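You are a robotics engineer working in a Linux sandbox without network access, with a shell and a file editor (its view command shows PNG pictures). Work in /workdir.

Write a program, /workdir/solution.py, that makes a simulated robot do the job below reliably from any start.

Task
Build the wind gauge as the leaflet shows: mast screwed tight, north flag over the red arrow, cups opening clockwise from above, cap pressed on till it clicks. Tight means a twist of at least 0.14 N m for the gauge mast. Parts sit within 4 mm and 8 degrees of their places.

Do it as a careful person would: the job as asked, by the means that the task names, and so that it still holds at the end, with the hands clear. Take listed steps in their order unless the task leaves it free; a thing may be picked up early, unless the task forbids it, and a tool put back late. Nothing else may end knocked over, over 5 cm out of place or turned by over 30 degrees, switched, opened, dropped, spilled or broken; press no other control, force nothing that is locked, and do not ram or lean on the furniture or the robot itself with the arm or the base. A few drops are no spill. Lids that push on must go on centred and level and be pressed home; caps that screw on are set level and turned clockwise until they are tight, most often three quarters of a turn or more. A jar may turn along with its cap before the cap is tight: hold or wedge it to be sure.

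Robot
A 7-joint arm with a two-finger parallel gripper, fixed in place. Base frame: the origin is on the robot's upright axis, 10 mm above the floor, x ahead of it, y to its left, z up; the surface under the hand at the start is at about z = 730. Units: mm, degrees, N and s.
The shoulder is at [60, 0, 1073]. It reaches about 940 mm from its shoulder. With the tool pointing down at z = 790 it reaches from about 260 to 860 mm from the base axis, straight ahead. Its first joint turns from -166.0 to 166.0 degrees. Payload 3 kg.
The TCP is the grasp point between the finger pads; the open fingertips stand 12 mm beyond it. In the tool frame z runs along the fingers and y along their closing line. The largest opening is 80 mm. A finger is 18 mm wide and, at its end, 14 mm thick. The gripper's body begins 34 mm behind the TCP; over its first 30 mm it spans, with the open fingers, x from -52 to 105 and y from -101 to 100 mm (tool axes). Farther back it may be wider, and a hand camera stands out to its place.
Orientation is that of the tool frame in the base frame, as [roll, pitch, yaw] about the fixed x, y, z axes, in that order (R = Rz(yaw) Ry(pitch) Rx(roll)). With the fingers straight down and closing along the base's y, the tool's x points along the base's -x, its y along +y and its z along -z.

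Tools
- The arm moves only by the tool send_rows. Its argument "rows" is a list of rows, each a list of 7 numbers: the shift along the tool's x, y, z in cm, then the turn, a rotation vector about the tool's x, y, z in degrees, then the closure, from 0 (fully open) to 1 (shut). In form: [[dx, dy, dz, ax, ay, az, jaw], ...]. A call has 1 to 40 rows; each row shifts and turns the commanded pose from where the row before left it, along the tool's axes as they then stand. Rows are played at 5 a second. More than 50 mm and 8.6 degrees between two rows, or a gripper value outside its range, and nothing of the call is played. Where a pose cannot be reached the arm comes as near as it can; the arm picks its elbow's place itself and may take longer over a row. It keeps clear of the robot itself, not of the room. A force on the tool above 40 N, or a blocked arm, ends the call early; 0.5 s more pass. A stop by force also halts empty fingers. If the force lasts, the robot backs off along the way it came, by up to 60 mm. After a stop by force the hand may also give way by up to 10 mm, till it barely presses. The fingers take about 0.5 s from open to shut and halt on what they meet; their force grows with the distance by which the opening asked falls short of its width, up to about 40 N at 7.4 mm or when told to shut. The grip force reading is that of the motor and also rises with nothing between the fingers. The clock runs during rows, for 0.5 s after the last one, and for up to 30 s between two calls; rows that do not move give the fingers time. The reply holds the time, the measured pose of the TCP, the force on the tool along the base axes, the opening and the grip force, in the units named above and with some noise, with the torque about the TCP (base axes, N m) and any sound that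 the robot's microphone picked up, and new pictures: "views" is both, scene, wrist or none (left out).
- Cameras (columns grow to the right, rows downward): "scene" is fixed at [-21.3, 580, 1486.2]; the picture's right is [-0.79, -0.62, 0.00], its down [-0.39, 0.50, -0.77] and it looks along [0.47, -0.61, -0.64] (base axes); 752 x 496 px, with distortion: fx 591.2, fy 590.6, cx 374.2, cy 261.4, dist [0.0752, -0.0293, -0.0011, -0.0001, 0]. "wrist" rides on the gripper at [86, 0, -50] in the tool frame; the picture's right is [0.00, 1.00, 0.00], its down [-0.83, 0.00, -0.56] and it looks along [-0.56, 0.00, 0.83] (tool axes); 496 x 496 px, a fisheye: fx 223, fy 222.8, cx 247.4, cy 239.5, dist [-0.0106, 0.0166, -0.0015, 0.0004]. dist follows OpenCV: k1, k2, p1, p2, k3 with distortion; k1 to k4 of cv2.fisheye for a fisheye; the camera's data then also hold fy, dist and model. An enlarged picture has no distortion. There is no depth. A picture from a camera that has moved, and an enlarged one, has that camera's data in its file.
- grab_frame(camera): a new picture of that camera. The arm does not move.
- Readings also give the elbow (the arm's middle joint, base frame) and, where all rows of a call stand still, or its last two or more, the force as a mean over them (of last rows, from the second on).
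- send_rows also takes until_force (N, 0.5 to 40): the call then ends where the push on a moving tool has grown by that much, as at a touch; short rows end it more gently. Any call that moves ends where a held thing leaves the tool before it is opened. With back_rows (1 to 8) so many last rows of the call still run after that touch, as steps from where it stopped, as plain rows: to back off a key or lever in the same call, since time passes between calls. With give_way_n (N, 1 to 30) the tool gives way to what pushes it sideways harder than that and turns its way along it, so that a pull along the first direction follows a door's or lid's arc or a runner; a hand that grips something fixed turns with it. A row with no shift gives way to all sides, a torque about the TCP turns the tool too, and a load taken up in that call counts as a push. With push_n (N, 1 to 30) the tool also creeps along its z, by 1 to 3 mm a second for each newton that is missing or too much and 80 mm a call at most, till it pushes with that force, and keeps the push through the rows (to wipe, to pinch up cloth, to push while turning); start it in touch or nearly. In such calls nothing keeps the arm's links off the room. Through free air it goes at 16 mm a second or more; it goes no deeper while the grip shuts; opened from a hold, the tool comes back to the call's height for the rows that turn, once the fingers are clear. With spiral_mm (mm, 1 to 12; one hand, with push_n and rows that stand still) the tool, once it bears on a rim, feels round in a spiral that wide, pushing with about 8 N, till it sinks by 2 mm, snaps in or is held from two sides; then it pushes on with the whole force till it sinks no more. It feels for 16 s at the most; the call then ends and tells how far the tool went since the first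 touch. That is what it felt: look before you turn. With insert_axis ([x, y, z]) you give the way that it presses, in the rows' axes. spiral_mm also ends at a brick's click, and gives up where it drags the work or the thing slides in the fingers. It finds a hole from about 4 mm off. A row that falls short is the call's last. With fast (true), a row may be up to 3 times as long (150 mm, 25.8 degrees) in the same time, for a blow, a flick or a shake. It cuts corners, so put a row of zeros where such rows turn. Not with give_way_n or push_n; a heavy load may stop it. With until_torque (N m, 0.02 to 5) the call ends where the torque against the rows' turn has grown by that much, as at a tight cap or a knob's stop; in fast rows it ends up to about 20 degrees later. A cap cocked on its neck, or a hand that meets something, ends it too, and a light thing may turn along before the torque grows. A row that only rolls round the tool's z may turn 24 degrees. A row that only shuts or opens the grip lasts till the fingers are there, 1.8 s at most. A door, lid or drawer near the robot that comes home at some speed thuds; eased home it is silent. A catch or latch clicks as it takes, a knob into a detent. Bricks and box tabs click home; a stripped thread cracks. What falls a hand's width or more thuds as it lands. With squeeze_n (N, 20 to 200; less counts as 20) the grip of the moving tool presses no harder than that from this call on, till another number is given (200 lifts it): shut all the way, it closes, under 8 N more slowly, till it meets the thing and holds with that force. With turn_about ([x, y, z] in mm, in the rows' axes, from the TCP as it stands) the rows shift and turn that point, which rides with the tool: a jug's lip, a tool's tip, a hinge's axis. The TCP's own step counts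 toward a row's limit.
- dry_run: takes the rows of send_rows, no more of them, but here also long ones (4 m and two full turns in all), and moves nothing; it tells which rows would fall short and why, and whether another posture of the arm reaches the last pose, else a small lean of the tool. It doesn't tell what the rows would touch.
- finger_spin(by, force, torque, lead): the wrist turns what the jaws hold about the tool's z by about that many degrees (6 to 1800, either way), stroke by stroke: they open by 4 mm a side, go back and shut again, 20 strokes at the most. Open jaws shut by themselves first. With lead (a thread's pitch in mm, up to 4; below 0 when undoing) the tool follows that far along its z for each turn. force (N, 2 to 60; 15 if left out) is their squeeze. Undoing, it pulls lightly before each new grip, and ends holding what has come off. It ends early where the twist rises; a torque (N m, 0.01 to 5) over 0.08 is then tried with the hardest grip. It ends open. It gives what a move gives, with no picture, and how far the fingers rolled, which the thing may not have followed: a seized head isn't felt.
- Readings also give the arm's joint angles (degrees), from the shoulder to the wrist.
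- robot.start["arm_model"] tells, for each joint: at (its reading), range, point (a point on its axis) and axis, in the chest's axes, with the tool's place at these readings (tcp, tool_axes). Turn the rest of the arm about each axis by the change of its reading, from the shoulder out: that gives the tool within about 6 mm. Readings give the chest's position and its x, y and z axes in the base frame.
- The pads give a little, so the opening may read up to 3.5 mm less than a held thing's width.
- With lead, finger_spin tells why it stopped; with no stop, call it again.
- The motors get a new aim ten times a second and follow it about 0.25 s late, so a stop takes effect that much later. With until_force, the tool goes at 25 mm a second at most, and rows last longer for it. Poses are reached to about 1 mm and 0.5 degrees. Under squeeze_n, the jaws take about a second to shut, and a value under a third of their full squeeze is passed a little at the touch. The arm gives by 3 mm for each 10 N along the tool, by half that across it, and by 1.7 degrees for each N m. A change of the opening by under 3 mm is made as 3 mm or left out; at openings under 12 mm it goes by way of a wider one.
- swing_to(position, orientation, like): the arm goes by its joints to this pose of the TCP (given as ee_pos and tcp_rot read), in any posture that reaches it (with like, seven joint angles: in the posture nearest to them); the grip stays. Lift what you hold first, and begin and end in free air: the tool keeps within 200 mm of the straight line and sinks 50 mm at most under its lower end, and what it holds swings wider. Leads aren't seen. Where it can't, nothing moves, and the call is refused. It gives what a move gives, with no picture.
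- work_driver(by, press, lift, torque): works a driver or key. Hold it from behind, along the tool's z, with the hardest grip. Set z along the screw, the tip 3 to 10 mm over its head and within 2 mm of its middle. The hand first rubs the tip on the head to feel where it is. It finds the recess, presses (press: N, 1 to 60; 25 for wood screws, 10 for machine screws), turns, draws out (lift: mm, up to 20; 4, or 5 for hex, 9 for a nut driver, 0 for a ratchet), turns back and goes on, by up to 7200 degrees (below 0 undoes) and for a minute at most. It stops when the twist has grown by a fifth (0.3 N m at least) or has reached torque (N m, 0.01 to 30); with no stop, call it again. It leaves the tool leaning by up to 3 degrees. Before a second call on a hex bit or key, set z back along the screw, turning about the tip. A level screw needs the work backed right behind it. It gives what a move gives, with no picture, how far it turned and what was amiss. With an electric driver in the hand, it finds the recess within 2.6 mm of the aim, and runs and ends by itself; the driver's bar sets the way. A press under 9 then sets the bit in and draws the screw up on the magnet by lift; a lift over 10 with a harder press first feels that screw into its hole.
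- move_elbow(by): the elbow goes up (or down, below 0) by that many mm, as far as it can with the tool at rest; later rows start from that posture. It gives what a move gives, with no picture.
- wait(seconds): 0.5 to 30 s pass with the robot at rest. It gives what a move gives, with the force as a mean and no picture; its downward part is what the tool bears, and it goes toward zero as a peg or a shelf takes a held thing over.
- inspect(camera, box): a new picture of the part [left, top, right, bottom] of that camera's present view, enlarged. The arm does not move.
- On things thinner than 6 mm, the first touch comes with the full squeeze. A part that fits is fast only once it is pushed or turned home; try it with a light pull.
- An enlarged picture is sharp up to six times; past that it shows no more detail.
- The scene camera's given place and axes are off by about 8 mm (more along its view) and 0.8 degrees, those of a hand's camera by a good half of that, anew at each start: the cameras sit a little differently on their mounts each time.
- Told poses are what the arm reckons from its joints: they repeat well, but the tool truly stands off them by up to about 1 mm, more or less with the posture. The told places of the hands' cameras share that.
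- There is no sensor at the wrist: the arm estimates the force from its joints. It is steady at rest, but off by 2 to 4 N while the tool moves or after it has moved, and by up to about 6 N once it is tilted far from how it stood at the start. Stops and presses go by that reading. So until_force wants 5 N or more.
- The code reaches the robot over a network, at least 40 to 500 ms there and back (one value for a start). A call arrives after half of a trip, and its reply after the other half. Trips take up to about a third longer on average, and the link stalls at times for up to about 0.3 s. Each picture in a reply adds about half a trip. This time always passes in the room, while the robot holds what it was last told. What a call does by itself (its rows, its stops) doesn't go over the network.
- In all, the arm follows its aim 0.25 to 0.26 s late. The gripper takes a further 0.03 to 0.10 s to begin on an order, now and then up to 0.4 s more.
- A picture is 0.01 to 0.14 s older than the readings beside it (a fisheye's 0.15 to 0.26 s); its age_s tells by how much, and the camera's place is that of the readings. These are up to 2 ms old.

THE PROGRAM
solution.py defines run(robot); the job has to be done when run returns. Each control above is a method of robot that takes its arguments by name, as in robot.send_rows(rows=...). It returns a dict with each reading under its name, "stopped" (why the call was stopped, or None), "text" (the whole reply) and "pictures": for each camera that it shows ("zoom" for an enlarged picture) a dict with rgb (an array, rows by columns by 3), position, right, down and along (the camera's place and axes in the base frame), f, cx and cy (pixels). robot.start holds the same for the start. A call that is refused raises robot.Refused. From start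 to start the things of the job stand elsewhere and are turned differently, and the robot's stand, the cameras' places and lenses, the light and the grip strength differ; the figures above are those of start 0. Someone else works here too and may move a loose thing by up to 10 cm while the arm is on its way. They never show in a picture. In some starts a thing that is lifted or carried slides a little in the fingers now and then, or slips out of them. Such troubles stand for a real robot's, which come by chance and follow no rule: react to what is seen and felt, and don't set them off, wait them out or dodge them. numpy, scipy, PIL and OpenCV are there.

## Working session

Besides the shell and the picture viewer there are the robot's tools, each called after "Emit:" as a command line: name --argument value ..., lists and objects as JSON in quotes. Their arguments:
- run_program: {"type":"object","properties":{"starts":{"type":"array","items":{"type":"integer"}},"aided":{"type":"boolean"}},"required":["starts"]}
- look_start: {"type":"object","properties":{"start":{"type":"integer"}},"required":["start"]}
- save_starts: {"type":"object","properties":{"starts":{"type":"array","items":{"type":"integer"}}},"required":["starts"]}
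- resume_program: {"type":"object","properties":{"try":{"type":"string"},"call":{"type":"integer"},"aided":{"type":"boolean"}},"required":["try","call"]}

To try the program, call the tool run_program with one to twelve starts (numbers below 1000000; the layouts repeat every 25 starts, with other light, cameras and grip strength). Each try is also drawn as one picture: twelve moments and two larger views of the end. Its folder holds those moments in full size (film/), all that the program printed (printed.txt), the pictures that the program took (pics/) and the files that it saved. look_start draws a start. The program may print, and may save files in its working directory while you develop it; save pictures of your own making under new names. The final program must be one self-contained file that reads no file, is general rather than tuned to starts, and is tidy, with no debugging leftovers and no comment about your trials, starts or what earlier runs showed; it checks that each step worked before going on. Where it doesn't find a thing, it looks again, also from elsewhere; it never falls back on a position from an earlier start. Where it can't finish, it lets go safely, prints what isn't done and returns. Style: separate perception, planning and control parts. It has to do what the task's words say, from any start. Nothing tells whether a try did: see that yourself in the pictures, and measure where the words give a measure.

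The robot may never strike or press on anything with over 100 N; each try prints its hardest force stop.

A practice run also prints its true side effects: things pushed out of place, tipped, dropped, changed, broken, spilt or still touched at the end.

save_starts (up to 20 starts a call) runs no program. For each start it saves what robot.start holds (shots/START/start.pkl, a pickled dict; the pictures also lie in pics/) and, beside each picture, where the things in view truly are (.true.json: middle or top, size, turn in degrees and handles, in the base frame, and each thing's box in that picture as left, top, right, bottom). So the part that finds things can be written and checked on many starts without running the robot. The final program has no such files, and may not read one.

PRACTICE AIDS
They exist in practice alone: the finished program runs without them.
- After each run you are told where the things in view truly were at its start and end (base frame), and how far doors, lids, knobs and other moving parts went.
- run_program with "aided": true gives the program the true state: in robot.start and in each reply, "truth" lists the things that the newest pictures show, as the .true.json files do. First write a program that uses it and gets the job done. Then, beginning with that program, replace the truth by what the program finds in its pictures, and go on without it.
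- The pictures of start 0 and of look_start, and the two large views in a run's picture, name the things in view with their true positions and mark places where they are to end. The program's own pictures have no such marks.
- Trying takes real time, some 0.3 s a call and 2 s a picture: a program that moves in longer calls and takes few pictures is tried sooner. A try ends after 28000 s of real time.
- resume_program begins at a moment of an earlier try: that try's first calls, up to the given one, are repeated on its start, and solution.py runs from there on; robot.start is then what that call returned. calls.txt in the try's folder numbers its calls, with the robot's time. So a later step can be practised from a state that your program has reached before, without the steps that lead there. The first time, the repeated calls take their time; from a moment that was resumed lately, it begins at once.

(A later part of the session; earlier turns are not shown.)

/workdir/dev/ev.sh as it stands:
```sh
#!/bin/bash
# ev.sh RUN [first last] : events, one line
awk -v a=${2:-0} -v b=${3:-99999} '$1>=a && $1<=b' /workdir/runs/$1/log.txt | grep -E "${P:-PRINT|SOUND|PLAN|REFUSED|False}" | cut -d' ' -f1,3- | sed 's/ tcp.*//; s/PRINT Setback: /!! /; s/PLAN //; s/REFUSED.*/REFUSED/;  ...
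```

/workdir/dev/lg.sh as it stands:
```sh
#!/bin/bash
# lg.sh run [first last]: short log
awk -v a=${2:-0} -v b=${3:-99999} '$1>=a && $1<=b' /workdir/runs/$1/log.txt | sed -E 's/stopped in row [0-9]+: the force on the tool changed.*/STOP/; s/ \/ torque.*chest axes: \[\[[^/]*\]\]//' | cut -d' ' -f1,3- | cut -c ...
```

Emit:
run_program --starts '[102,107,117,119,122,100,103,113,114,120,123,124]'

```text
start 102: the program ran to its end; ended at 2569 s after 1412 calls; force stops 0; side effects: none; picture: runs/030_start102/film.png
truly, at the start (base frame, mm): compass cross middle [152.0, 759.0, 765.0], turned -22.0 degrees; north flag middle [868.0, 338.0, 768.0], turned 140.0 degrees; east flag middle [569.0, 422.0, 763.0], turned -128.0 degrees; south flag middle [780.0, 285.0, 763.0], turned 145.0 degrees; west flag middle [645.0, 278.0, 763.0], turned -178.0 degrees; brass bearing middle [299.0, 437.0, 763.0], turned -147.0 degrees; vane boom middle [142.0, 599.0, 767.0], turned -39.0 degrees; spacer sleeve middle [504.0, 620.0, 787.0], turned -150.0 degrees; three-armed rotor middle [362.0, 656.0, 767.0], turned -39.0 degrees; vane tail middle [565.0, 258.0, 790.0], turned -39.0 degrees; vane pointer middle [652.0, 188.0, 787.0], turned -39.0 degrees; wind cup middle [476.0, 275.0, 769.0], turned 54.0 degrees; wind cup middle [698.0, 411.0, 769.0], turned 163.0 degrees; wind cup middle [801.0, 173.0, 760.0], turned 139.0 degrees; gauge mast middle [458.0, 338.0, 840.0], turned -39.0 degrees; mast cap middle [395.0, 356.0, 768.0], turned 175.0 degrees
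truly, at the end (base frame, mm): compass cross middle [475.0, 518.0, 815.0], turned -40.0 degrees; north flag middle [533.0, 470.0, 836.0], turned -41.0 degrees; east flag middle [427.0, 461.0, 836.0], turned 49.0 degrees; south flag middle [418.0, 567.0, 836.0], turned -40.0 degrees; west flag middle [524.0, 576.0, 836.0], turned -130.0 degrees; brass bearing middle [476.0, 518.0, 875.0], turned 101.0 degrees; vane boom middle [475.0, 518.0, 889.0], turned -39.0 degrees; spacer sleeve middle [475.0, 518.0, 927.0], turned 42.0 degrees; three-armed rotor middle [481.0, 502.0, 965.0], turned -159.0 degrees; vane tail middle [543.0, 462.0, 912.0], turned -39.0 degrees; vane pointer middle [413.0, 569.0, 909.0], turned 141.0 degrees; wind cup middle [517.0, 574.0, 997.0], turned 51.0 degrees; wind cup middle [501.0, 453.0, 997.0], turned -69.0 degrees; wind cup middle [406.0, 528.0, 997.0], turned 171.0 degrees; gauge mast middle [475.0, 518.0, 904.0], turned -77.0 degrees; mast cap middle [475.0, 518.0, 986.0], turned 168.0 degrees
The wind gauge is built.

start 107: the program ran to its end; ended at 2756 s after 1676 calls; force stops 0; side effects: none; picture: runs/030_start107/film.png
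truly, at the start (base frame, mm): compass cross middle [382.0, 661.0, 747.0], turned -6.0 degrees; north flag middle [947.0, 116.0, 766.0], turned -35.0 degrees; east flag middle [525.0, 268.0, 745.0], turned 13.0 degrees; south flag middle [583.0, 72.0, 745.0], turned -46.0 degrees; west flag middle [805.0, 241.0, 745.0], turned -37.0 degrees; brass bearing middle [379.0, 375.0, 745.0], turned -13.0 degrees; vane boom middle [226.0, 580.0, 749.0], turned 120.0 degrees; spacer sleeve middle [625.0, 285.0, 769.0], turned 74.0 degrees; three-armed rotor middle [506.0, 542.0, 749.0], turned -51.0 degrees; vane tail middle [621.0, 111.0, 772.0], turned -51.0 degrees; vane pointer middle [692.0, 24.0, 769.0], turned -51.0 degrees; wind cup middle [816.0, 337.0, 748.0], turned -58.0 degrees; wind cup middle [666.0, -18.0, 751.0], turned -78.0 degrees; wind cup middle [898.0, 76.0, 751.0], turned -75.0 degrees; gauge mast middle [534.0, 211.0, 822.0], turned -51.0 degrees; mast cap middle [452.0, 256.0, 750.0], turned 52.0 degrees
truly, at the end (base frame, mm): compass cross middle [587.0, 383.0, 797.0], turned -143.0 degrees; north flag middle [633.0, 324.0, 818.0], turned -53.0 degrees; east flag middle [528.0, 337.0, 818.0], turned 37.0 degrees; south flag middle [542.0, 443.0, 818.0], turned 127.0 degrees; west flag middle [647.0, 429.0, 818.0], turned -143.0 degrees; vane boom middle [587.0, 383.0, 871.0], turned 133.0 degrees; three-armed rotor middle [591.0, 366.0, 947.0], turned -168.0 degrees; vane tail middle [647.0, 319.0, 894.0], turned -47.0 degrees; vane pointer middle [532.0, 441.0, 891.0], turned 133.0 degrees; wind cup middle [638.0, 432.0, 979.0], turned 42.0 degrees; wind cup middle [521.0, 404.0, 979.0], turned 162.0 degrees; wind cup middle [604.0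, 315.0, 979.0], turned -78.0 degrees; gauge mast middle [587.0, 383.0, 886.0], turned 139.0 degrees; mast cap middle [587.0, 383.0, 968.0], turned 163.0 degrees; wind gauge base middle [587.0, 383.0, 777.0], turned -51.0 degrees; wind gauge board middle [552.0, 355.0, 747.0], turned -51.0 degrees
The wind gauge is built.

start 117: the program ran to its end; ended at 4139 s after 2029 calls; force stops 0; side effects: none; picture: runs/030_start117/film.png
truly, at the start (base frame, mm): compass cross middle [317.0, 766.0, 764.0], turned 4.0 degrees; north flag middle [669.0, 176.0, 762.0], turned 95.0 degrees; east flag middle [751.0, 559.0, 755.0], turned -48.0 degrees; south flag middle [779.0, 239.0, 762.0], turned 102.0 degrees; west flag middle [718.0, 296.0, 762.0], turned 34.0 degrees; brass bearing middle [447.0, 420.0, 762.0], turned 38.0 degrees; vane boom middle [177.0, 644.0, 766.0], turned 167.0 degrees; spacer sleeve middle [416.0, 539.0, 786.0], turned 43.0 degrees; three-armed rotor middle [459.0, 670.0, 766.0], turned -41.0 degrees; vane tail middle [645.0, 263.0, 789.0], turned -41.0 degrees; vane pointer middle [729.0, 189.0, 786.0], turned -41.0 degrees; wind cup middle [643.0, 335.0, 768.0], turned 171.0 degrees; wind cup middle [808.0, 181.0, 768.0], turned 21.0 degrees; wind cup middle [874.0, 288.0, 768.0], turned 51.0 degrees; gauge mast middle [542.0, 348.0, 839.0], turned -41.0 degrees; mast cap middle [469.0, 351.0, 767.0], turned -129.0 degrees
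truly, at the end (base frame, mm): compass cross middle [565.0, 525.0, 814.0], turned 137.0 degrees; north flag middle [620.0, 474.0, 835.0], turned -43.0 degrees; east flag middle [514.0, 471.0, 835.0], turned -133.0 degrees; south flag middle [510.0, 577.0, 835.0], turned 137.0 degrees; west flag middle [616.0, 580.0, 835.0], turned -133.0 degrees; brass bearing middle [565.0, 525.0, 874.0], turned 135.0 degrees; vane boom middle [565.0, 525.0, 888.0], turned 139.0 degrees; spacer sleeve middle [565.0, 525.0, 926.0], turned -133.0 degrees; three-armed rotor middle [548.0, 524.0, 964.0], turned 92.0 degrees; vane tail middle [631.0, 467.0, 911.0], turned -41.0 degrees; vane pointer middle [505.0, 578.0, 908.0], turned 139.0 degrees; wind cup middle [495.0, 521.0, 996.0], turned -178.0 degrees; wind cup middle [604.0, 467.0, 996.0], turned -59.0 degrees; wind cup middle [596.0, 588.0, 996.0], turned 62.0 degrees; gauge mast middle [565.0, 525.0, 903.0], turned -168.0 degrees; mast cap middle [565.0, 525.0, 985.0], turned -113.0 degrees
The wind gauge is built.

start 119: the program ran to its end; ended at 2078 s after 1192 calls; force stops 0; side effects: none; picture: runs/030_start119/film.png
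truly, at the start (base frame, mm): compass cross middle [155.0, 646.0, 765.0], turned 4.0 degrees; north flag middle [545.0, 152.0, 764.0], turned 159.0 degrees; east flag middle [586.0, 383.0, 764.0], turned 22.0 degrees; south flag middle [806.0, 185.0, 776.0], turned -169.0 degrees; west flag middle [615.0, 39.0, 764.0], turned -115.0 degrees; brass bearing middle [138.0, 386.0, 763.0], turned -127.0 degrees; vane boom middle [36.0, 505.0, 767.0], turned -68.0 degrees; spacer sleeve middle [292.0, 364.0, 787.0], turned 10.0 degrees; three-armed rotor middle [298.0, 552.0, 767.0], turned -41.0 degrees; vane tail middle [489.0, 148.0, 790.0], turned -41.0 degrees; vane pointer middle [574.0, 75.0, 787.0], turned -41.0 degrees; wind cup middle [560.0, 290.0, 769.0], turned -151.0 degrees; wind cup middle [725.0, 106.0, 769.0], turned -35.0 degrees; wind cup middle [656.0, 286.0, 769.0], turned -78.0 degrees; gauge mast middle [385.0, 231.0, 840.0], turned -41.0 degrees; mast cap middle [352.0, 259.0, 768.0], turned 47.0 degrees
truly, at the end (base frame, mm): compass cross middle [406.0, 411.0, 815.0], turned -43.0 degrees; north flag middle [461.0, 361.0, 836.0], turned -43.0 degrees; east flag middle [355.0, 357.0, 836.0], turned 48.0 degrees; south flag middle [351.0, 463.0, 836.0], turned -43.0 degrees; west flag middle [457.0, 467.0, 836.0], turned 47.0 degrees; brass bearing middle [406.0, 411.0, 875.0], turned -136.0 degrees; vane boom middle [406.0, 412.0, 889.0], turned 139.0 degrees; spacer sleeve middle [406.0, 412.0, 927.0], turned 103.0 degrees; three-armed rotor middle [417.0, 424.0, 965.0], turned -41.0 degrees; vane tail middle [472.0, 354.0, 912.0], turned -41.0 degrees; vane pointer middle [346.0, 464.0, 909.0], turned 139.0 degrees; wind cup middle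 [449.0, 466.0, 997.0], turned 49.0 degrees; wind cup middle [430.0, 346.0, 997.0], turned -71.0 degrees; wind cup middle [337.0, 424.0, 997.0], turned 169.0 degrees; gauge mast middle [406.0, 411.0, 904.0], turned -50.0 degrees; mast cap middle [406.0, 411.0, 987.0], turned -111.0 degrees
The wind gauge is built.

start 122: the program ran to its end; ended at 2104 s after 1215 calls; force stops 0; side effects: none; picture: runs/030_start122/film.png
truly, at the start (base frame, mm): compass cross middle [299.0, 680.0, 756.0], turned -77.0 degrees; north flag middle [797.0, -82.0, 767.0], turned -19.0 degrees; east flag middle [702.0, 228.0, 754.0], turned -137.0 degrees; south flag middle [768.0, 185.0, 754.0], turned 120.0 degrees; west flag middle [701.0, -69.0, 754.0], turned 16.0 degrees; brass bearing middle [398.0, 251.0, 754.0], turned 158.0 degrees; vane boom middle [204.0, 446.0, 758.0], turned -71.0 degrees; spacer sleeve middle [528.0, 210.0, 778.0], turned 112.0 degrees; three-armed rotor middle [486.0, 489.0, 758.0], turned -47.0 degrees; vane tail middle [633.0, 67.0, 781.0], turned -47.0 degrees; vane pointer middle [710.0, -14.0, 778.0], turned -47.0 degrees; wind cup middle [654.0, 171.0, 760.0], turned -136.0 degrees; wind cup middle [791.0, 217.0, 762.0], turned 74.0 degrees; wind cup middle [784.0, 88.0, 760.0], turned -61.0 degrees; gauge mast middle [539.0, 161.0, 831.0], turned -47.0 degrees; mast cap middle [622.0, 142.0, 759.0], turned -136.0 degrees
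truly, at the end (base frame, mm): compass cross middle [581.0, 337.0, 806.0], turned -48.0 degrees; north flag middle [631.0, 282.0, 827.0], turned 132.0 degrees; east flag middle [525.0, 287.0, 827.0], turned 42.0 degrees; south flag middle [530.0, 392.0, 827.0], turned -47.0 degrees; west flag middle [636.0, 388.0, 827.0], turned 42.0 degrees; brass bearing middle [580.0, 337.0, 866.0], turned 94.0 degrees; vane boom middle [581.0, 337.0, 880.0], turned 132.0 degrees; spacer sleeve middle [581.0, 337.0, 918.0], turned 82.0 degrees; three-armed rotor middle [564.0, 341.0, 956.0], turned 75.0 degrees; vane tail middle [639.0, 272.0, 903.0], turned -48.0 degrees; vane pointer middle [527.0, 396.0, 900.0], turned 133.0 degrees; wind cup middle [512.0, 352.0, 988.0], turned 165.0 degrees; wind cup middle [628.0, 389.0, 988.0], turned 45.0 degrees; wind cup middle [602.0, 270.0, 988.0], turned -75.0 degrees; gauge mast middle [580.0, 337.0, 895.0], turned -165.0 degrees; mast cap middle [580.0, 337.0, 977.0], turned -152.0 degrees
The wind gauge is built.

start 100: the program ran to its end; ended at 2080 s after 1233 calls; force stops 0; side effects: none; picture: runs/030_start100/film.png
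truly, at the start (base frame, mm): compass cross middle [208.0, 624.0, 760.0], turned -63.0 degrees; north flag middle [760.0, 163.0, 758.0], turned -45.0 degrees; east flag middle [571.0, 424.0, 764.0], turned -40.0 degrees; south flag middle [636.0, 123.0, 758.0], turned -42.0 degrees; west flag middle [775.0, 255.0, 779.0], turned -65.0 degrees; brass bearing middle [281.0, 423.0, 758.0], turned -121.0 degrees; vane boom middle [128.0, 431.0, 762.0], turned 18.0 degrees; spacer sleeve middle [365.0, 346.0, 782.0], turned -75.0 degrees; three-armed rotor middle [379.0, 494.0, 762.0], turned -40.0 degrees; vane tail middle [572.0, 91.0, 785.0], turned -40.0 degrees; vane pointer middle [658.0, 19.0, 782.0], turned -40.0 degrees; wind cup middle [662.0, 313.0, 764.0], turned -131.0 degrees; wind cup middle [710.0, 26.0, 764.0], turned -28.0 degrees; wind cup middle [868.0, 208.0, 768.0], turned -36.0 degrees; gauge mast middle [468.0, 173.0, 835.0], turned -40.0 degrees; mast cap middle [228.0, 332.0, 763.0], turned -82.0 degrees
truly, at the end (base frame, mm): compass cross middle [488.0, 352.0, 810.0], turned -41.0 degrees; north flag middle [544.0, 303.0, 831.0], turned -41.0 degrees; east flag middle [438.0, 296.0, 831.0], turned 49.0 degrees; south flag middle [432.0, 402.0, 831.0], turned 139.0 degrees; west flag middle [538.0, 408.0, 831.0], turned -132.0 degrees; brass bearing middle [488.0, 352.0, 870.0], turned -124.0 degrees; vane boom middle [488.0, 352.0, 884.0], turned -41.0 degrees; spacer sleeve middle [488.0, 352.0, 922.0], turned 12.0 degrees; three-armed rotor middle [498.0, 366.0, 960.0], turned -38.0 degrees; vane tail middle [554.0, 295.0, 907.0], turned -41.0 degrees; vane pointer middle [428.0, 405.0, 904.0], turned 139.0 degrees; wind cup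 middle [530.0, 408.0, 992.0], turned 52.0 degrees; wind cup middle [517.0, 288.0, 992.0], turned -68.0 degrees; wind cup middle [418.0, 360.0, 992.0], turned 172.0 degrees; gauge mast middle [488.0, 352.0, 899.0], turned -59.0 degrees; mast cap middle [488.0, 352.0, 981.0], turned -89.0 degrees
The wind gauge is built.

start 103: the program ran to its end; ended at 2363 s after 1367 calls; force stops 0; side effects: none; picture: runs/030_start103/film.png
truly, at the start (base frame, mm): compass cross middle [274.0, 810.0, 763.0], turned -104.0 degrees; north flag middle [679.0, 209.0, 761.0], turned -82.0 degrees; east flag middle [711.0, 543.0, 752.0], turned -56.0 degrees; south flag middle [709.0, 329.0, 761.0], turned 135.0 degrees; west flag middle [609.0, 207.0, 761.0], turned -131.0 degrees; brass bearing middle [295.0, 469.0, 761.0], turned -23.0 degrees; vane boom middle [175.0, 636.0, 765.0], turned -57.0 degrees; spacer sleeve middle [464.0, 422.0, 785.0], turned 35.0 degrees; three-armed rotor middle [430.0, 673.0, 765.0], turned -48.0 degrees; vane tail middle [564.0, 247.0, 787.0], turned -48.0 degrees; vane pointer middle [639.0, 163.0, 784.0], turned -48.0 degrees; wind cup middle [389.0, 440.0, 767.0], turned 167.0 degrees; wind cup middle [581.0, 143.0, 767.0], turned -27.0 degrees; wind cup middle [842.0, 271.0, 771.0], turned 177.0 degrees; gauge mast middle [472.0, 343.0, 838.0], turned -48.0 degrees; mast cap middle [247.0, 541.0, 766.0], turned -25.0 degrees
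truly, at the end (base frame, mm): compass cross middle [520.0, 518.0, 813.0], turned 40.0 degrees; north flag middle [568.0, 461.0, 833.0], turned 130.0 degrees; east flag middle [463.0, 471.0, 833.0], turned -140.0 degrees; south flag middle [472.0, 576.0, 833.0], turned -50.0 degrees; west flag middle [578.0, 566.0, 833.0], turned -140.0 degrees; vane boom middle [520.0, 519.0, 887.0], turned -49.0 degrees; spacer sleeve middle [519.0, 518.0, 925.0], turned 36.0 degrees; three-armed rotor middle [526.0, 502.0, 963.0], turned -157.0 degrees; vane tail middle [578.0, 452.0, 909.0], turned -49.0 degrees; vane pointer middle [467.0, 579.0, 906.0], turned 131.0 degrees; wind cup middle [450.0, 526.0, 995.0], turned 173.0 degrees; wind cup middle [549.0, 455.0, 995.0], turned -67.0 degrees; wind cup middle [561.0, 574.0, 995.0], turned 52.0 degrees; gauge mast middle [520.0, 518.0, 902.0], turned -39.0 degrees; mast cap middle [520.0, 518.0, 984.0], turned -38.0 degrees; wind gauge base middle [520.0, 518.0, 793.0], turned -48.0 degrees
The wind gauge is built.

start 113: the program ran to its end; ended at 2861 s after 1399 calls; force stops 0; side effects: none; picture: runs/030_start113/film.png
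truly, at the start (base frame, mm): compass cross middle [129.0, 672.0, 747.0], turned 140.0 degrees; north flag middle [827.0, 284.0, 739.0], turned 120.0 degrees; east flag middle [269.0, 393.0, 746.0], turned 13.0 degrees; south flag middle [744.0, 257.0, 746.0], turned -145.0 degrees; west flag middle [594.0, 42.0, 746.0], turned 171.0 degrees; brass bearing middle [378.0, 215.0, 745.0], turned 141.0 degrees; vane boom middle [41.0, 570.0, 749.0], turned 147.0 degrees; spacer sleeve middle [436.0, 561.0, 769.0], turned -146.0 degrees; three-armed rotor middle [312.0, 584.0, 749.0], turned -43.0 degrees; vane tail middle [489.0, 173.0, 772.0], turned -43.0 degrees; vane pointer middle [571.0, 97.0, 769.0], turned -43.0 degrees; wind cup middle [498.0, 223.0, 751.0], turned 73.0 degrees; wind cup middle [655.0, 78.0, 751.0], turned -33.0 degrees; wind cup middle [621.0, 164.0, 751.0], turned -44.0 degrees; gauge mast middle [388.0, 260.0, 822.0], turned -43.0 degrees; mast cap middle [287.0, 329.0, 750.0], turned 31.0 degrees
truly, at the end (base frame, mm): compass cross middle [415.0, 438.0, 797.0], turned -44.0 degrees; north flag middle [469.0, 386.0, 818.0], turned -43.0 degrees; east flag middle [363.0, 384.0, 818.0], turned 46.0 degrees; south flag middle [361.0, 490.0, 818.0], turned -44.0 degrees; west flag middle [468.0, 492.0, 818.0], turned 46.0 degrees; vane boom middle [415.0, 438.0, 871.0], turned 138.0 degrees; spacer sleeve middle [416.0, 438.0, 909.0], turned 178.0 degrees; three-armed rotor middle [421.0, 422.0, 947.0], turned -160.0 degrees; vane tail middle [481.0, 379.0, 894.0], turned -42.0 degrees; vane pointer middle [356.0, 492.0, 891.0], turned 138.0 degrees; wind cup middle [443.0, 373.0, 980.0], turned -70.0 degrees; wind cup middle [346.0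, 449.0, 979.0], turned 170.0 degrees; wind cup middle [459.0, 492.0, 979.0], turned 50.0 degrees; gauge mast middle [416.0, 438.0, 886.0], turned 47.0 degrees; mast cap middle [416.0, 438.0, 969.0], turned 153.0 degrees; wind gauge base middle [416.0, 438.0, 777.0], turned -43.0 degrees
The wind gauge is built.

start 114: the program ran to its end; ended at 2711 s after 1318 calls; force stops 0; side effects: none; picture: runs/030_start114/film.png
truly, at the start (base frame, mm): compass cross middle [184.0, 661.0, 756.0], turned 29.0 degrees; north flag middle [834.0, 104.0, 753.0], turned 101.0 degrees; east flag middle [721.0, 451.0, 746.0], turned -42.0 degrees; south flag middle [728.0, 281.0, 755.0], turned -152.0 degrees; west flag middle [799.0, 256.0, 755.0], turned 35.0 degrees; brass bearing middle [458.0, 199.0, 754.0], turned -87.0 degrees; vane boom middle [148.0, 463.0, 758.0], turned -61.0 degrees; spacer sleeve middle [479.0, 309.0, 778.0], turned 129.0 degrees; three-armed rotor middle [396.0, 549.0, 758.0], turned -38.0 degrees; vane tail middle [603.0, 153.0, 781.0], turned -38.0 degrees; vane pointer middle [690.0, 83.0, 778.0], turned -38.0 degrees; wind cup middle [694.0, 355.0, 760.0], turned -108.0 degrees; wind cup middle [811.0, 283.0, 764.0], turned 62.0 degrees; wind cup middle [911.0, 261.0, 767.0], turned 1.0 degrees; gauge mast middle [495.0, 232.0, 831.0], turned -38.0 degrees; mast cap middle [310.0, 338.0, 759.0], turned -86.0 degrees
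truly, at the end (base frame, mm): compass cross middle [510.0, 410.0, 806.0], turned 142.0 degrees; north flag middle [569.0, 364.0, 827.0], turned -39.0 degrees; east flag middle [463.0, 351.0, 827.0], turned -129.0 degrees; south flag middle [451.0, 457.0, 827.0], turned -38.0 degrees; west flag middle [556.0, 469.0, 827.0], turned -128.0 degrees; brass bearing middle [510.0, 410.0, 866.0], turned -89.0 degrees; vane boom middle [510.0, 410.0, 880.0], turned 141.0 degrees; spacer sleeve middle [510.0, 410.0, 918.0], turned 103.0 degrees; three-armed rotor middle [517.0, 394.0, 956.0], turned -157.0 degrees; vane tail middle [578.0, 355.0, 903.0], turned -39.0 degrees; vane pointer middle [448.0, 460.0, 900.0], turned 140.0 degrees; wind cup middle [550.0, 468.0, 988.0], turned 53.0 degrees; wind cup middle [540.0, 347.0, 988.0], turned -67.0 degrees; wind cup middle [440.0, 417.0, 988.0], turned 173.0 degrees; gauge mast middle [510.0, 410.0, 895.0], turned 122.0 degrees; mast cap middle [510.0, 410.0, 978.0], turned -82.0 degrees
The wind gauge is built.

start 120: the program ran to its end; ended at 3013 s after 1493 calls; force stops 0; side effects: none; picture: runs/030_start120/film.png
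truly, at the start (base frame, mm): compass cross middle [282.0, 823.0, 765.0], turned -126.0 degrees; north flag middle [663.0, 57.0, 764.0], turned -147.0 degrees; east flag middle [584.0, 381.0, 764.0], turned 132.0 degrees; south flag middle [679.0, 162.0, 764.0], turned 20.0 degrees; west flag middle [842.0, 262.0, 764.0], turned 85.0 degrees; brass bearing middle [307.0, 468.0, 763.0], turned -164.0 degrees; vane boom middle [217.0, 597.0, 767.0], turned -154.0 degrees; spacer sleeve middle [561.0, 267.0, 787.0], turned -46.0 degrees; three-armed rotor middle [467.0, 631.0, 767.0], turned -49.0 degrees; vane tail middle [600.0, 204.0, 790.0], turned -49.0 degrees; vane pointer middle [674.0, 120.0, 787.0], turned -49.0 degrees; wind cup middle [737.0, 390.0, 771.0], turned -76.0 degrees; wind cup middle [652.0, 219.0, 769.0], turned -106.0 degrees; wind cup middle [737.0, 62.0, 769.0], turned -66.0 degrees; gauge mast middle [509.0, 300.0, 840.0], turned -49.0 degrees; mast cap middle [453.0, 361.0, 768.0], turned 73.0 degrees
truly, at the end (base frame, mm): compass cross middle [558.0, 476.0, 815.0], turned -140.0 degrees; north flag middle [607.0, 419.0, 836.0], turned 130.0 degrees; east flag middle [501.0, 428.0, 836.0], turned 40.0 degrees; south flag middle [510.0, 534.0, 836.0], turned -50.0 degrees; west flag middle [616.0, 525.0, 836.0], turned -140.0 degrees; brass bearing middle [558.0, 476.0, 875.0], turned -115.0 degrees; vane boom middle [558.0, 476.0, 889.0], turned 133.0 degrees; spacer sleeve middle [558.0, 476.0, 927.0], turned -43.0 degrees; three-armed rotor middle [562.0, 459.0, 965.0], turned -166.0 degrees; vane tail middle [618.0, 412.0, 912.0], turned -47.0 degrees; vane pointer middle [503.0, 535.0, 909.0], turned 133.0 degrees; wind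 cup middle [608.0, 525.0, 997.0], turned 44.0 degrees; wind cup middle [491.0, 494.0, 997.0], turned 163.0 degrees; wind cup middle [576.0, 408.0, 997.0], turned -77.0 degrees; gauge mast middle [558.0, 476.0, 904.0], turned 38.0 degrees; mast cap middle [558.0, 476.0, 987.0], turned 179.0 degrees
The wind gauge is built.

start 123: the program ran to its end; ended at 3193 s after 1896 calls; force stops 0; side effects: none; picture: runs/030_start123/film.png
truly, at the start (base frame, mm): compass cross middle [269.0, 680.0, 747.0], turned -3.0 degrees; north flag middle [681.0, -58.0, 745.0], turned 47.0 degrees; east flag middle [642.0, 313.0, 745.0], turned -41.0 degrees; south flag middle [801.0, -7.0, 745.0], turned 129.0 degrees; west flag middle [773.0, 221.0, 745.0], turned -52.0 degrees; brass bearing middle [347.0, 352.0, 745.0], turned 169.0 degrees; vane boom middle [187.0, 517.0, 749.0], turned -59.0 degrees; spacer sleeve middle [502.0, 432.0, 769.0], turned 32.0 degrees; three-armed rotor middle [430.0, 553.0, 749.0], turned 40.0 degrees; vane tail middle [619.0, 90.0, 772.0], turned -46.0 degrees; vane pointer middle [697.0, 9.0, 768.0], turned -46.0 degrees; wind cup middle [453.0, 230.0, 751.0], turned -32.0 degrees; wind cup middle [939.0, 70.0, 742.0], turned -64.0 degrees; wind cup middle [702.0, 100.0, 751.0], turned -118.0 degrees; gauge mast middle [523.0, 181.0, 822.0], turned -46.0 degrees; mast cap middle [366.0, 286.0, 750.0], turned -174.0 degrees
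truly, at the end (base frame, mm): compass cross middle [566.0, 365.0, 797.0], turned 40.0 degrees; north flag middle [614.0, 307.0, 817.0], turned -50.0 degrees; east flag middle [508.0, 317.0, 817.0], turned 40.0 degrees; south flag middle [518.0, 423.0, 817.0], turned -50.0 degrees; west flag middle [623.0, 413.0, 817.0], turned 40.0 degrees; brass bearing middle [566.0, 365.0, 857.0], turned 90.0 degrees; vane boom middle [566.0, 365.0, 871.0], turned -53.0 degrees; spacer sleeve middle [565.0, 365.0, 909.0], turned 149.0 degrees; three-armed rotor middle [550.0, 372.0, 948.0], turned 68.0 degrees; vane tail middle [619.0, 295.0, 893.0], turned -53.0 degrees; vane pointer middle [517.0, 429.0, 890.0], turned 127.0 degrees; wind cup middle [578.0, 296.0, 978.0], turned -84.0 degrees; wind cup middle [939.0, 70.0, 742.0], turned -64.0 degrees; wind cup middle [621.0, 410.0, 977.0], turned 38.0 degrees; gauge mast middle [565.0, 365.0, 886.0], turned 99.0 degrees; mast cap middle [367.0, 286.0, 750.0], turned -174.0 degrees
Not done: vane tail, wind cup, mast cap.

start 124: the program ran to its end; ended at 3527 s after 1667 calls; force stops 0; side effects: none; picture: runs/030_start124/film.png
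truly, at the start (base frame, mm): compass cross middle [235.0, 659.0, 748.0], turned -61.0 degrees; north flag middle [656.0, -41.0, 746.0], turned -47.0 degrees; east flag middle [582.0, 249.0, 746.0], turned 74.0 degrees; south flag middle [531.0, 53.0, 746.0], turned 35.0 degrees; west flag middle [830.0, 94.0, 746.0], turned -97.0 degrees; brass bearing middle [343.0, 461.0, 746.0], turned 47.0 degrees; vane boom middle [128.0, 547.0, 750.0], turned 141.0 degrees; spacer sleeve middle [562.0, 295.0, 770.0], turned -72.0 degrees; three-armed rotor middle [418.0, 522.0, 750.0], turned -48.0 degrees; vane tail middle [557.0, 97.0, 772.0], turned -48.0 degrees; vane pointer middle [632.0, 14.0, 769.0], turned -48.0 degrees; wind cup middle [409.0, 252.0, 752.0], turned 115.0 degrees; wind cup middle [832.0, 201.0, 766.0], turned -38.0 degrees; wind cup middle [702.0, 142.0, 752.0], turned -134.0 degrees; gauge mast middle [464.0, 193.0, 823.0], turned -48.0 degrees; mast cap middle [295.0, 365.0, 751.0], turned 96.0 degrees
truly, at the end (base frame, mm): compass cross middle [508.0, 365.0, 798.0], turned 131.0 degrees; north flag middle [557.0, 309.0, 818.0], turned -49.0 degrees; east flag middle [452.0, 316.0, 818.0], turned 40.0 degrees; south flag middle [460.0, 422.0, 818.0], turned -49.0 degrees; west flag middle [565.0, 414.0, 818.0], turned 40.0 degrees; brass bearing middle [508.0, 365.0, 858.0], turned -52.0 degrees; vane boom middle [509.0, 365.0, 872.0], turned 132.0 degrees; spacer sleeve middle [508.0, 365.0, 910.0], turned 103.0 degrees; three-armed rotor middle [492.0, 369.0, 948.0], turned 76.0 degrees; vane tail middle [568.0, 300.0, 894.0], turned -48.0 degrees; vane pointer middle [455.0, 424.0, 891.0], turned 132.0 degrees; wind cup middle [556.0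, 416.0, 980.0], turned 46.0 degrees; wind cup middle [440.0, 381.0, 980.0], turned 165.0 degrees; wind cup middle [530.0, 298.0, 980.0], turned -74.0 degrees; gauge mast middle [508.0, 365.0, 887.0], turned 44.0 degrees; mast cap middle [508.0, 365.0, 969.0], turned 19.0 degrees
The wind gauge is built.
```

```bash
cd /workdir; dev/ev.sh 030_start123; echo; for s in 102 107 117 119 122 100 103 113 114 120 124; do echo "== $s"; P='PRINT Setback|SOUND.*(thud|crack)' dev/ev.sh 030_start$s; done
```

```text
55 west flag -> park h0 c2.2 +0>+0;80 east flag -> park R c4.9 +3>+3;108 sleeve -> park h3 c1.1 +0>+0;132 cross -> base h1 c1.1 +0>+0;180 mast -> base h5 c1.2 +0>+0;290 south flag -> park h0 c8.0 +0>+0;314 south flag -> cross h0 c5.4 -20>+79;382 south flag -> holder h1 c0.8 -5>-4;436 north flag -> cross h0 c5.6 -20>+79;534 north flag -> cross h1 c0.8 -5>-4;605 north flag -> park h3 c10.4 +0>+0;614 !! the jaws missed the north flag.;621 north flag -> park h0 c10.8 +15>+14;646 north flag -> cross h0 c5.8 -20>+79;720 north flag -> cross h1 c0.8 -5>-4;789 west flag -> cross h0 c2.5 -20>+80;839 east flag -> park h0 c4.8 +0>+0;863 east flag -> cross h0 c2.5 -20>+79;918 east flag -> cross h1 c0.8 -5>-4;977 south flag -> cross h1 c0.9 -5>-4;1040 bearing -> mast h4 c3.1 +40>+39;1093 boom -> mast h1 c2.8 -15>-14;1177 pointer -> boom h0 c0.7 +0>+0;1231 tail -> boom h0 c0.7 +0>+4;1283 sleeve -> mast h6 c1.2 +0>+0;1334 rotor -> mast h2 c1.3 +0>+0;1385 cup -> rotor h6 c1.8 -10>+81;1440 cup -> rotor h8 c2.3 -5>+83;1558 !! the cup doesn't find its way in.;1573 cup -> rotor h9 c2.1 +30>-70;1591 REFUSED;1715 FINAL tail False [5.4 2 2];1760 !! the hand has no way to take the tail.;1895 PRINT Not done: tail, cup, mast cap.;

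== 102
389 !! the jaws missed the north flag.;
== 107
277 !! the fingers met something above the south flag.;297 !! the south flag is no longer where it lay.;317 !! the fingers met something above the south flag.;388 !! the jaws missed the north flag.;434 !! the fingers met something above the north flag.;899 SOUND ['heard: thud'];899 !! a swing was stopped.;
== 117
128 !! the cross has not come up with the hand.;514 SOUND ['heard: thud'];514 !! a swing was stopped.;923 !! the hand met something on its way out.;980 !! the hand has no way to take the south flag.;1665 SOUND ['heard: thud'];1665 !! a swing was stopped.;
== 119
98 !! the cross is no longer where it lay.;
== 122

== 100

== 103

== 113
319 !! the hand met something on its way in.;671 !! the south flag has not come up with the hand.;
== 114

== 120
1051 !! the rotor is no longer where it lay.;
== 124
213 !! a swing was stopped.;279 !! the mast is nowhere to be seen.;419 !! the jaws missed the mast.;1141 !! the hand met something on its way out.;1322 !! the cup can't be brought to its place in this grip.;
```

View /workdir/runs/030_start123/film.png

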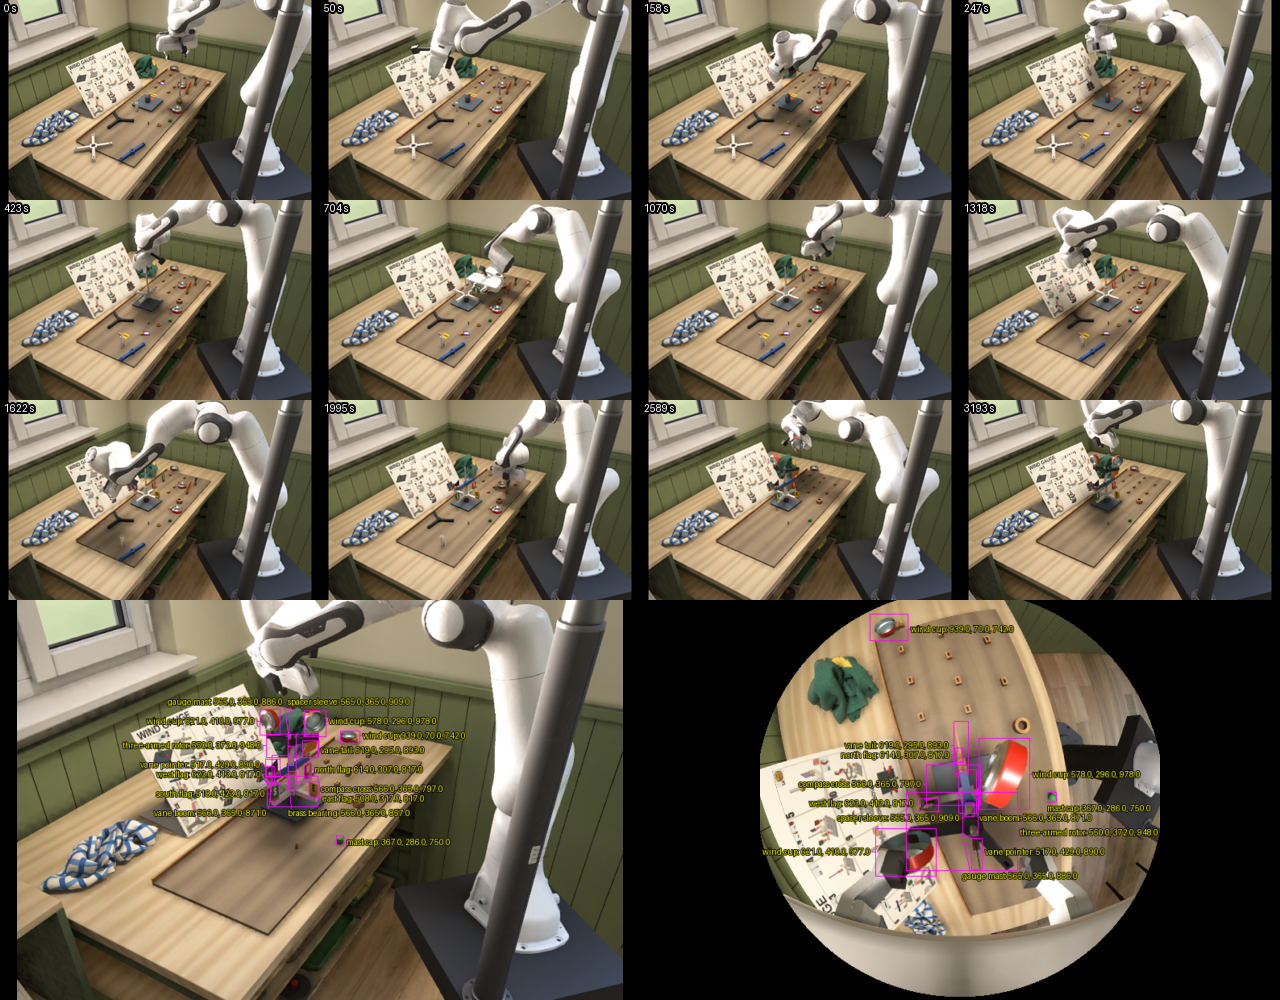

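```bash
cd /workdir && dev/lg.sh 030_start123 1425 1896 | cut -c1-130
```

```text
1427 #239 measure three-armed rotor 0.72 [0.7 -0.8 0.1 -0.1 2.4 -0.2]
1433 #240 measure wind cup 0.59 [-0.4 0.5 1 -0.9 -0.2 0.2]
1433 MOUNTED wind cup True [0.6 1 0.9]
1440 #241 examine wind cup 0.64
1440 PLAN wind cup -> three-armed rotor h8 c2.3 -5>+83 tcp[0 6.6 38]
1446 #242 measure three-armed rotor 0.82 [0.2 -0.2 1.2 -0 -0.1 -0.4]
1451 #243 hover wind cup 0.50 [-1.7 -0 -0.8 -0 -0.2 0]
1454 shut 57.80 58.00 [0.9 -0.6 0.4 -0.1 -0.1 -0]
1457 #244 held wind cup 0.58 [1.2 0.1 -2.2 0.1 1.7 -0.1] 57.10
1463 #245 held wind cup 0.68 [0.4 -0.2 -1.4 0.1 -1.1 0.3] 57.10
1464 #246 carrier three-armed rotor 0.54 [-1.2 -0.2 -0.2 0.1 -0.5 -0.2]
1467 align [-0.1 0.1 2.2] 0.21 [-0.1 -1.6 4.2]
1468 enter [0.1 1 -7.1] [-0.4 -2 6.2] STOP
1471 #247 held wind cup 0.69 [0.4 -0 0.5 0.1 0.2 0.1] 57.10
1472 #248 carrier three-armed rotor 0.72 [-0.8 0.5 -0.1 -0.5 -1.3 0.9]
1475 align [0.4 0.4 2.8] 0.33 [0.3 -1.1 4]
1476 enter [0.1 0.5 -5.8] [1.2 -1.3 6.4] STOP
1479 #249 held wind cup 0.67 [-0.1 -0.2 -0.3 -0.1 -0 -0] 57.10
1480 #250 carrier three-armed rotor 0.75 [-0.5 0.4 -0.1 0.1 -0.9 -0.6]
1483 align [-0.1 0.1 2.8] 0.29 [1.3 -2.1 4.7]
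1484 enter [0.1 1.3 -5.4] [-1.2 -2.1 7] STOP
1487 #251 held wind cup 0.67 [0.2 0.2 0.1 0 -0.1 0] 57.10
1488 #252 carrier three-armed rotor 0.73 [0 0.1 -0.1 0.2 -0.1 0.1]
1490 align [-0.2 -0.4 2.7] 0.58 [1.3 -1 2.5]
1491 enter [0 1.3 -5.3] [-0.3 -0.6 5.3] STOP
1494 #253 held wind cup 0.67 [-0.2 0.1 -0.2 -0.2 0.1 0] 57.10
1495 #254 carrier three-armed rotor 0.71 [0.1 0.1 -0 0.3 -0 -0.1]
1497 align [0.6 0.2 3] 0.77 [0.3 -1.2 4]
1498 enter [0.1 0.5 -5.8] [0.3 -3 6.5] STOP
1501 #255 held wind cup 0.67 [0.2 0 0.2 0 -0.1 -0] 57.10
1502 #256 carrier three-armed rotor 0.74 [0.1 0.2 -0.1 0.2 0.1 -0.5]
1505 align [-0.6 0.2 2.9] 0.19 [-0.2 -1.3 2.9]
1506 enter [-0.6 0.8 -5.8] [-0.2 -0.4 6.6] STOP
1509 #257 held wind cup 0.70 [-0 -0.1 -0 -0 0 -0] 57.10
1510 #258 carrier three-armed rotor 0.74 [0.1 0.3 -0 -0.2 -0 0.3]
1512 align [0.3 0.9 3] 0.46 [-0.9 -1.4 3.5]
1513 enter [-0 0.4 -5.4] [0.6 -1.5 6.5] STOP
1516 #259 held wind cup 0.67 [-0.1 0.1 -0 -0 0 0] 57.10
1517 #260 carrier three-armed rotor 0.75 [-0.1 0.1 -0 0.1 -0.1 -0.4]
1519 align [-0.5 -0.2 3.2] 0.30 [-0.9 -1.5 2.8]
1520 enter [-0.9 0.3 -6] [-0.6 -2.5 6.5] STOP
1523 #261 held wind cup 0.68 [0.1 0.2 0.1 0 -0.1 0] 57.10
1524 #262 carrier three-armed rotor 0.78 [0.2 0 -0 0.3 0.1 -0.4]
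1526 align [0.1 0.7 3.1] 0.51 [-0.1 -1.2 2.7]
1527 enter [-0.1 0 -5.6] [1.3 -3.5 4.9] STOP
1530 #263 held wind cup 0.69 [0 -0.1 -0.1 0 -0.1 -0] 57.10
1531 #264 carrier three-armed rotor 0.79 [-0.2 -0.1 -0 0.2 -0.2 -0.2]
1533 align [-0 -0.5 2.5] 0.70 [0.3 -1.2 4.3]
1534 enter [0.2 1.2 -6.2] [-0.5 -0.8 6.5] STOP
1537 #265 held wind cup 0.67 [-0 0.3 -0.1 -0 0.1 0] 57.10
1538 #266 carrier three-armed rotor 0.78 [0 -0.2 -0 0.5 0.4 0]
1541 align [-0.6 0.6 3.5] 0.33 [0.7 -1.3 3]
1542 enter [-0.4 0.7 -6.8] [-0.2 -1.6 5.3] STOP
1545 #267 held wind cup 0.67 [-0.1 -0.3 -0.1 0.1 0 -0.1] 57.10
1546 #268 carrier three-armed rotor 0.75 [0 0.1 -0.1 0.2 0.3 -0.3]
1548 align [0.3 0.6 3.4] 0.85 [0.9 -1.7 2]
1549 enter [-0.4 0.1 -7.1] [0.4 -0.9 5.2] STOP
1552 #269 held wind cup 0.70 [0 -0 0.1 -0.1 0 0] 57.10
1553 #270 carrier three-armed rotor 0.78 [-0.1 -0.1 -0 0.3 0.3 -0.5]
1556 align [0.2 -0.1 3.4] 0.09 [-0.5 -1.9 2.7]
1557 enter [0 1.5 -7.5] [0.2 -1.3 4.7] STOP
1558 PRINT Setback: the wind cup doesn't find its way in.
1573 #271 examine wind cup 0.73
1573 PLAN wind cup -> three-armed rotor h9 c2.1 +30>-70 tcp[1.1 5.6 39.1]
1579 #272 measure three-armed rotor 0.84 [2.9 -1.5 0.9 -1.8 0.1 -0.7]
1584 #273 hover wind cup 0.61 [-0.8 -0 1.9 0 0.1 0]
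1587 shut 55.90 58.00 [-0.8 -0.2 0.8 -0 -0.1 -0.1]
1590 #274 held wind cup 0.76 [-1.2 -0.3 1.8 -0.4 -1.4 1.2] 55.90
1591 REFUSED swing_to it found no way there; nothing moved [7.4 19.9 6.6 79.4 42.5 137.3 -180.9]
1597 #275 held wind cup 0.69 [-0 0.1 0.1 -0.1 0 -0] 55.90
1598 #276 carrier three-armed rotor 0.55 [0.2 -0.3 -0.1 1.6 0.1 -0.1]
1601 align [-0 0.1 3.1] 0.29 [2 -1.2 0.8]
1602 enter [0.6 -0.4 -6.4] [1.2 -1.9 2.4] STOP
1605 #277 held wind cup 0.70 [0 -0 0.1 0 0.1 -0] 55.90
1606 #278 carrier three-armed rotor 0.54 [0.2 -0.1 -0.1 1.1 -0.1 -0.8]
1609 align [0.1 -0.2 2.9] 0.41 [2.6 -1.4 0.8]
1610 enter [0.8 -0.4 -5.5] [1.3 -0.4 4.1] STOP
1613 #279 held wind cup 0.68 [-0.1 0.1 0.1 -0 0.1 -0] 55.90
1614 #280 carrier three-armed rotor 0.60 [0 -0 -0 0.3 0.2 -0.2]
1616 align [0.2 -0.4 3.3] 0.44 [1.6 0.4 1.5]
1617 enter [0.3 0.1 -5.5] [0.7 -0.9 4.4] STOP
1620 #281 held wind cup 0.68 [-0.2 -0.3 -0.1 0.1 0 -0] 55.90
1621 #282 carrier three-armed rotor 0.62 [0 0 -0 0 0.1 -0.4]
1623 align [0.2 -0.7 2.3] 0.64 [0.5 -0.6 -0.1]
1624 enter [-0.8 1.6 -12.2] [0.6 -0.6 1.3] None
1626 #283 held wind cup 0.67 [0.1 0.4 0.2 -0.3 0 -0] 55.90
1627 #284 carrier three-armed rotor 0.54 [0 -0.1 -0.1 0.5 0.9 -2.1]
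1628 home [-0.5 0.9 -4] [2 -0.9 1.5] None
1637 #285 measure three-armed rotor 0.78 [-0.6 1 0.2 -1 0.4 5.2]
1643 #286 measure wind cup 0.63 [0 0.4 -0.5 -0.4 0.1 -0.7]
1643 MOUNTED wind cup True [0.4 -0.5 0.8]
1650 #287 measure base 0.67 [1.1 2.6 -0 0 -0 0.4]
1656 #288 measure compass cross 0.74 [-5 -1.3 2.3 -0.5 0.4 -0]
1663 #289 measure north flag 0.66 [0.6 -0.6 0.4 0.3 0.1 -0.2]
1663 FINAL north flag True [2 -1.6 0.4]
1671 #290 measure west flag 0.60 [-0.6 -2.3 0.5 0.4 -0.2 -0.4]
1671 FINAL west flag True [3.2 -0.7 1]
1678 #291 measure east flag 0.47 [1 6.8 0.2 0 0 0.1]
1684 #292 measure east flag 0.80 [-0.2 2.2 -3.2 -0.5 0.3 -0]
1684 FINAL east flag True [2.4 -2.4 0.5]
1691 #293 measure south flag 0.87 [-2.5 0.5 0.4 -0.3 -0.6 -0]
1691 FINAL south flag True [1.7 -0.1 0.2]
1697 #294 measure vane boom 0.41 [-0.1 -0.2 -0.2 0.1 0.7 -1.1]
1703 #295 measure vane pointer 0.49 [0.4 0.9 0.7 0 -0.1 -1.2]
1703 FINAL vane pointer True [0.8 0.8 0.7]
1709 #296 measure vane tail 0.80 [-2.1 -4.9 0 -0.7 0.2 -0.2]
1715 #297 measure vane tail 0.79 [-0.4 -5 -0.4 -0.6 0.1 -0.5]
1715 FINAL vane tail False [5.4 2 2]
1721 #298 measure three-armed rotor 0.81 [-3.1 1.5 0 -0.3 0.1 -0.6]
1727 #299 measure wind cup 0.65 [-0.1 0.1 -0.2 -0.5 -0.2 0]
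1727 FINAL wind cup True [0.8 0.7 1.5]
1733 #300 measure wind cup 0.69 [0.4 0.9 -0.5 -0.5 0.3 -0.4]
1733 FINAL wind cup True [1.4 -1.1 1.5]
1739 #301 measure vane boom 0.69 [-0.4 -0.2 -0.2 0.1 -0.7 -0.7]
1745 #302 measure vane tail 0.84 [0.9 1.8 0.2 -0.3 0.2 0.2]
1751 #303 measure vane tail 0.59 [0.4 0.9 -0.4 0 0.7 -0.7]
1757 #304 examine vane tail 0.90
1760 stock vane tail 0.85 [606 315 877 2 3 -52]
1760 #305 stock
1760 PRINT Setback: the hand has no way to take the vane tail.
1766 #306 examine vane tail 0.77
1769 stock vane tail 0.86 [606 315 878 2 3 -52]
1769 #307 stock
1769 PRINT Setback: the hand has no way to take the vane tail.
1775 #308 examine vane tail 0.79
1778 stock vane tail 0.88 [606 315 877 2 3 -52]
1778 #309 stock
1778 PRINT Setback: the hand has no way to take the vane tail.
1784 #310 examine vane tail 0.76
1787 stock vane tail 0.84 [606 315 877 1 3 -52]
1787 #311 stock
1787 PRINT Setback: the hand has no way to take the vane tail.
1793 #312 examine vane tail 0.75
1796 stock vane tail 0.87 [606 315 878 2 3 -52]
1796 #313 stock
1796 PRINT Setback: the hand has no way to take the vane tail.
1802 #314 examine vane tail 0.77
1805 stock vane tail 0.86 [606 315 877 2 3 -52]
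1805 #315 stock
1805 PRINT Setback: the hand has no way to take the vane tail.
1811 #316 examine vane tail 0.81
1814 stock vane tail 0.86 [606 315 878 2 3 -52]
1814 #317 stock
1814 PRINT Setback: the hand has no way to take the vane tail.
1820 #318 examine vane tail 0.79
1823 stock vane tail 0.88 [606 315 877 2 3 -52]
1823 #319 stock
1823 PRINT Setback: the hand has no way to take the vane tail.
1829 #320 examine vane tail 0.81
1832 stock vane tail 0.89 [606 315 877 2 3 -52]
1832 #321 stock
1832 PRINT Setback: the hand has no way to take the vane tail.
1838 #322 examine vane tail 0.77
1841 stock vane tail 0.87 [606 315 877 2 3 -52]
1841 #323 stock
1841 PRINT Setback: the hand has no way to take the vane tail.
1847 #324 examine vane tail 0.82
1850 stock vane tail 0.89 [607 316 877 2 3 -52]
1850 #325 stock
1850 PRINT Setback: the hand has no way to take the vane tail.
1856 #326 examine vane tail 0.77
1859 stock vane tail 0.84 [606 315 877 1 3 -52]
1859 #327 stock
1859 PRINT Setback: the hand has no way to take the vane tail.
1865 #328 examine vane tail 0.76
1868 stock vane tail 0.87 [606 315 878 2 3 -52]
1868 #329 stock
1868 PRINT Setback: the hand has no way to take the vane tail.
1874 #330 examine vane tail 0.81
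1877 stock vane tail 0.86 [606 315 877 2 3 -52]
1877 #331 stock
1877 PRINT Setback: the hand has no way to take the vane tail.
1883 #332 examine vane tail 0.78
1886 stock vane tail 0.87 [606 315 877 2 3 -52]
1886 #333 stock
1886 PRINT Setback: the hand has no way to take the vane tail.
1892 #334 examine vane tail 0.80
1895 stock vane tail 0.86 [606 315 878 2 3 -52]
1895 #335 stock
1895 PRINT Setback: the hand has no way to take the vane tail.
1895 PRINT Not done: vane tail, wind cup, mast cap.
```

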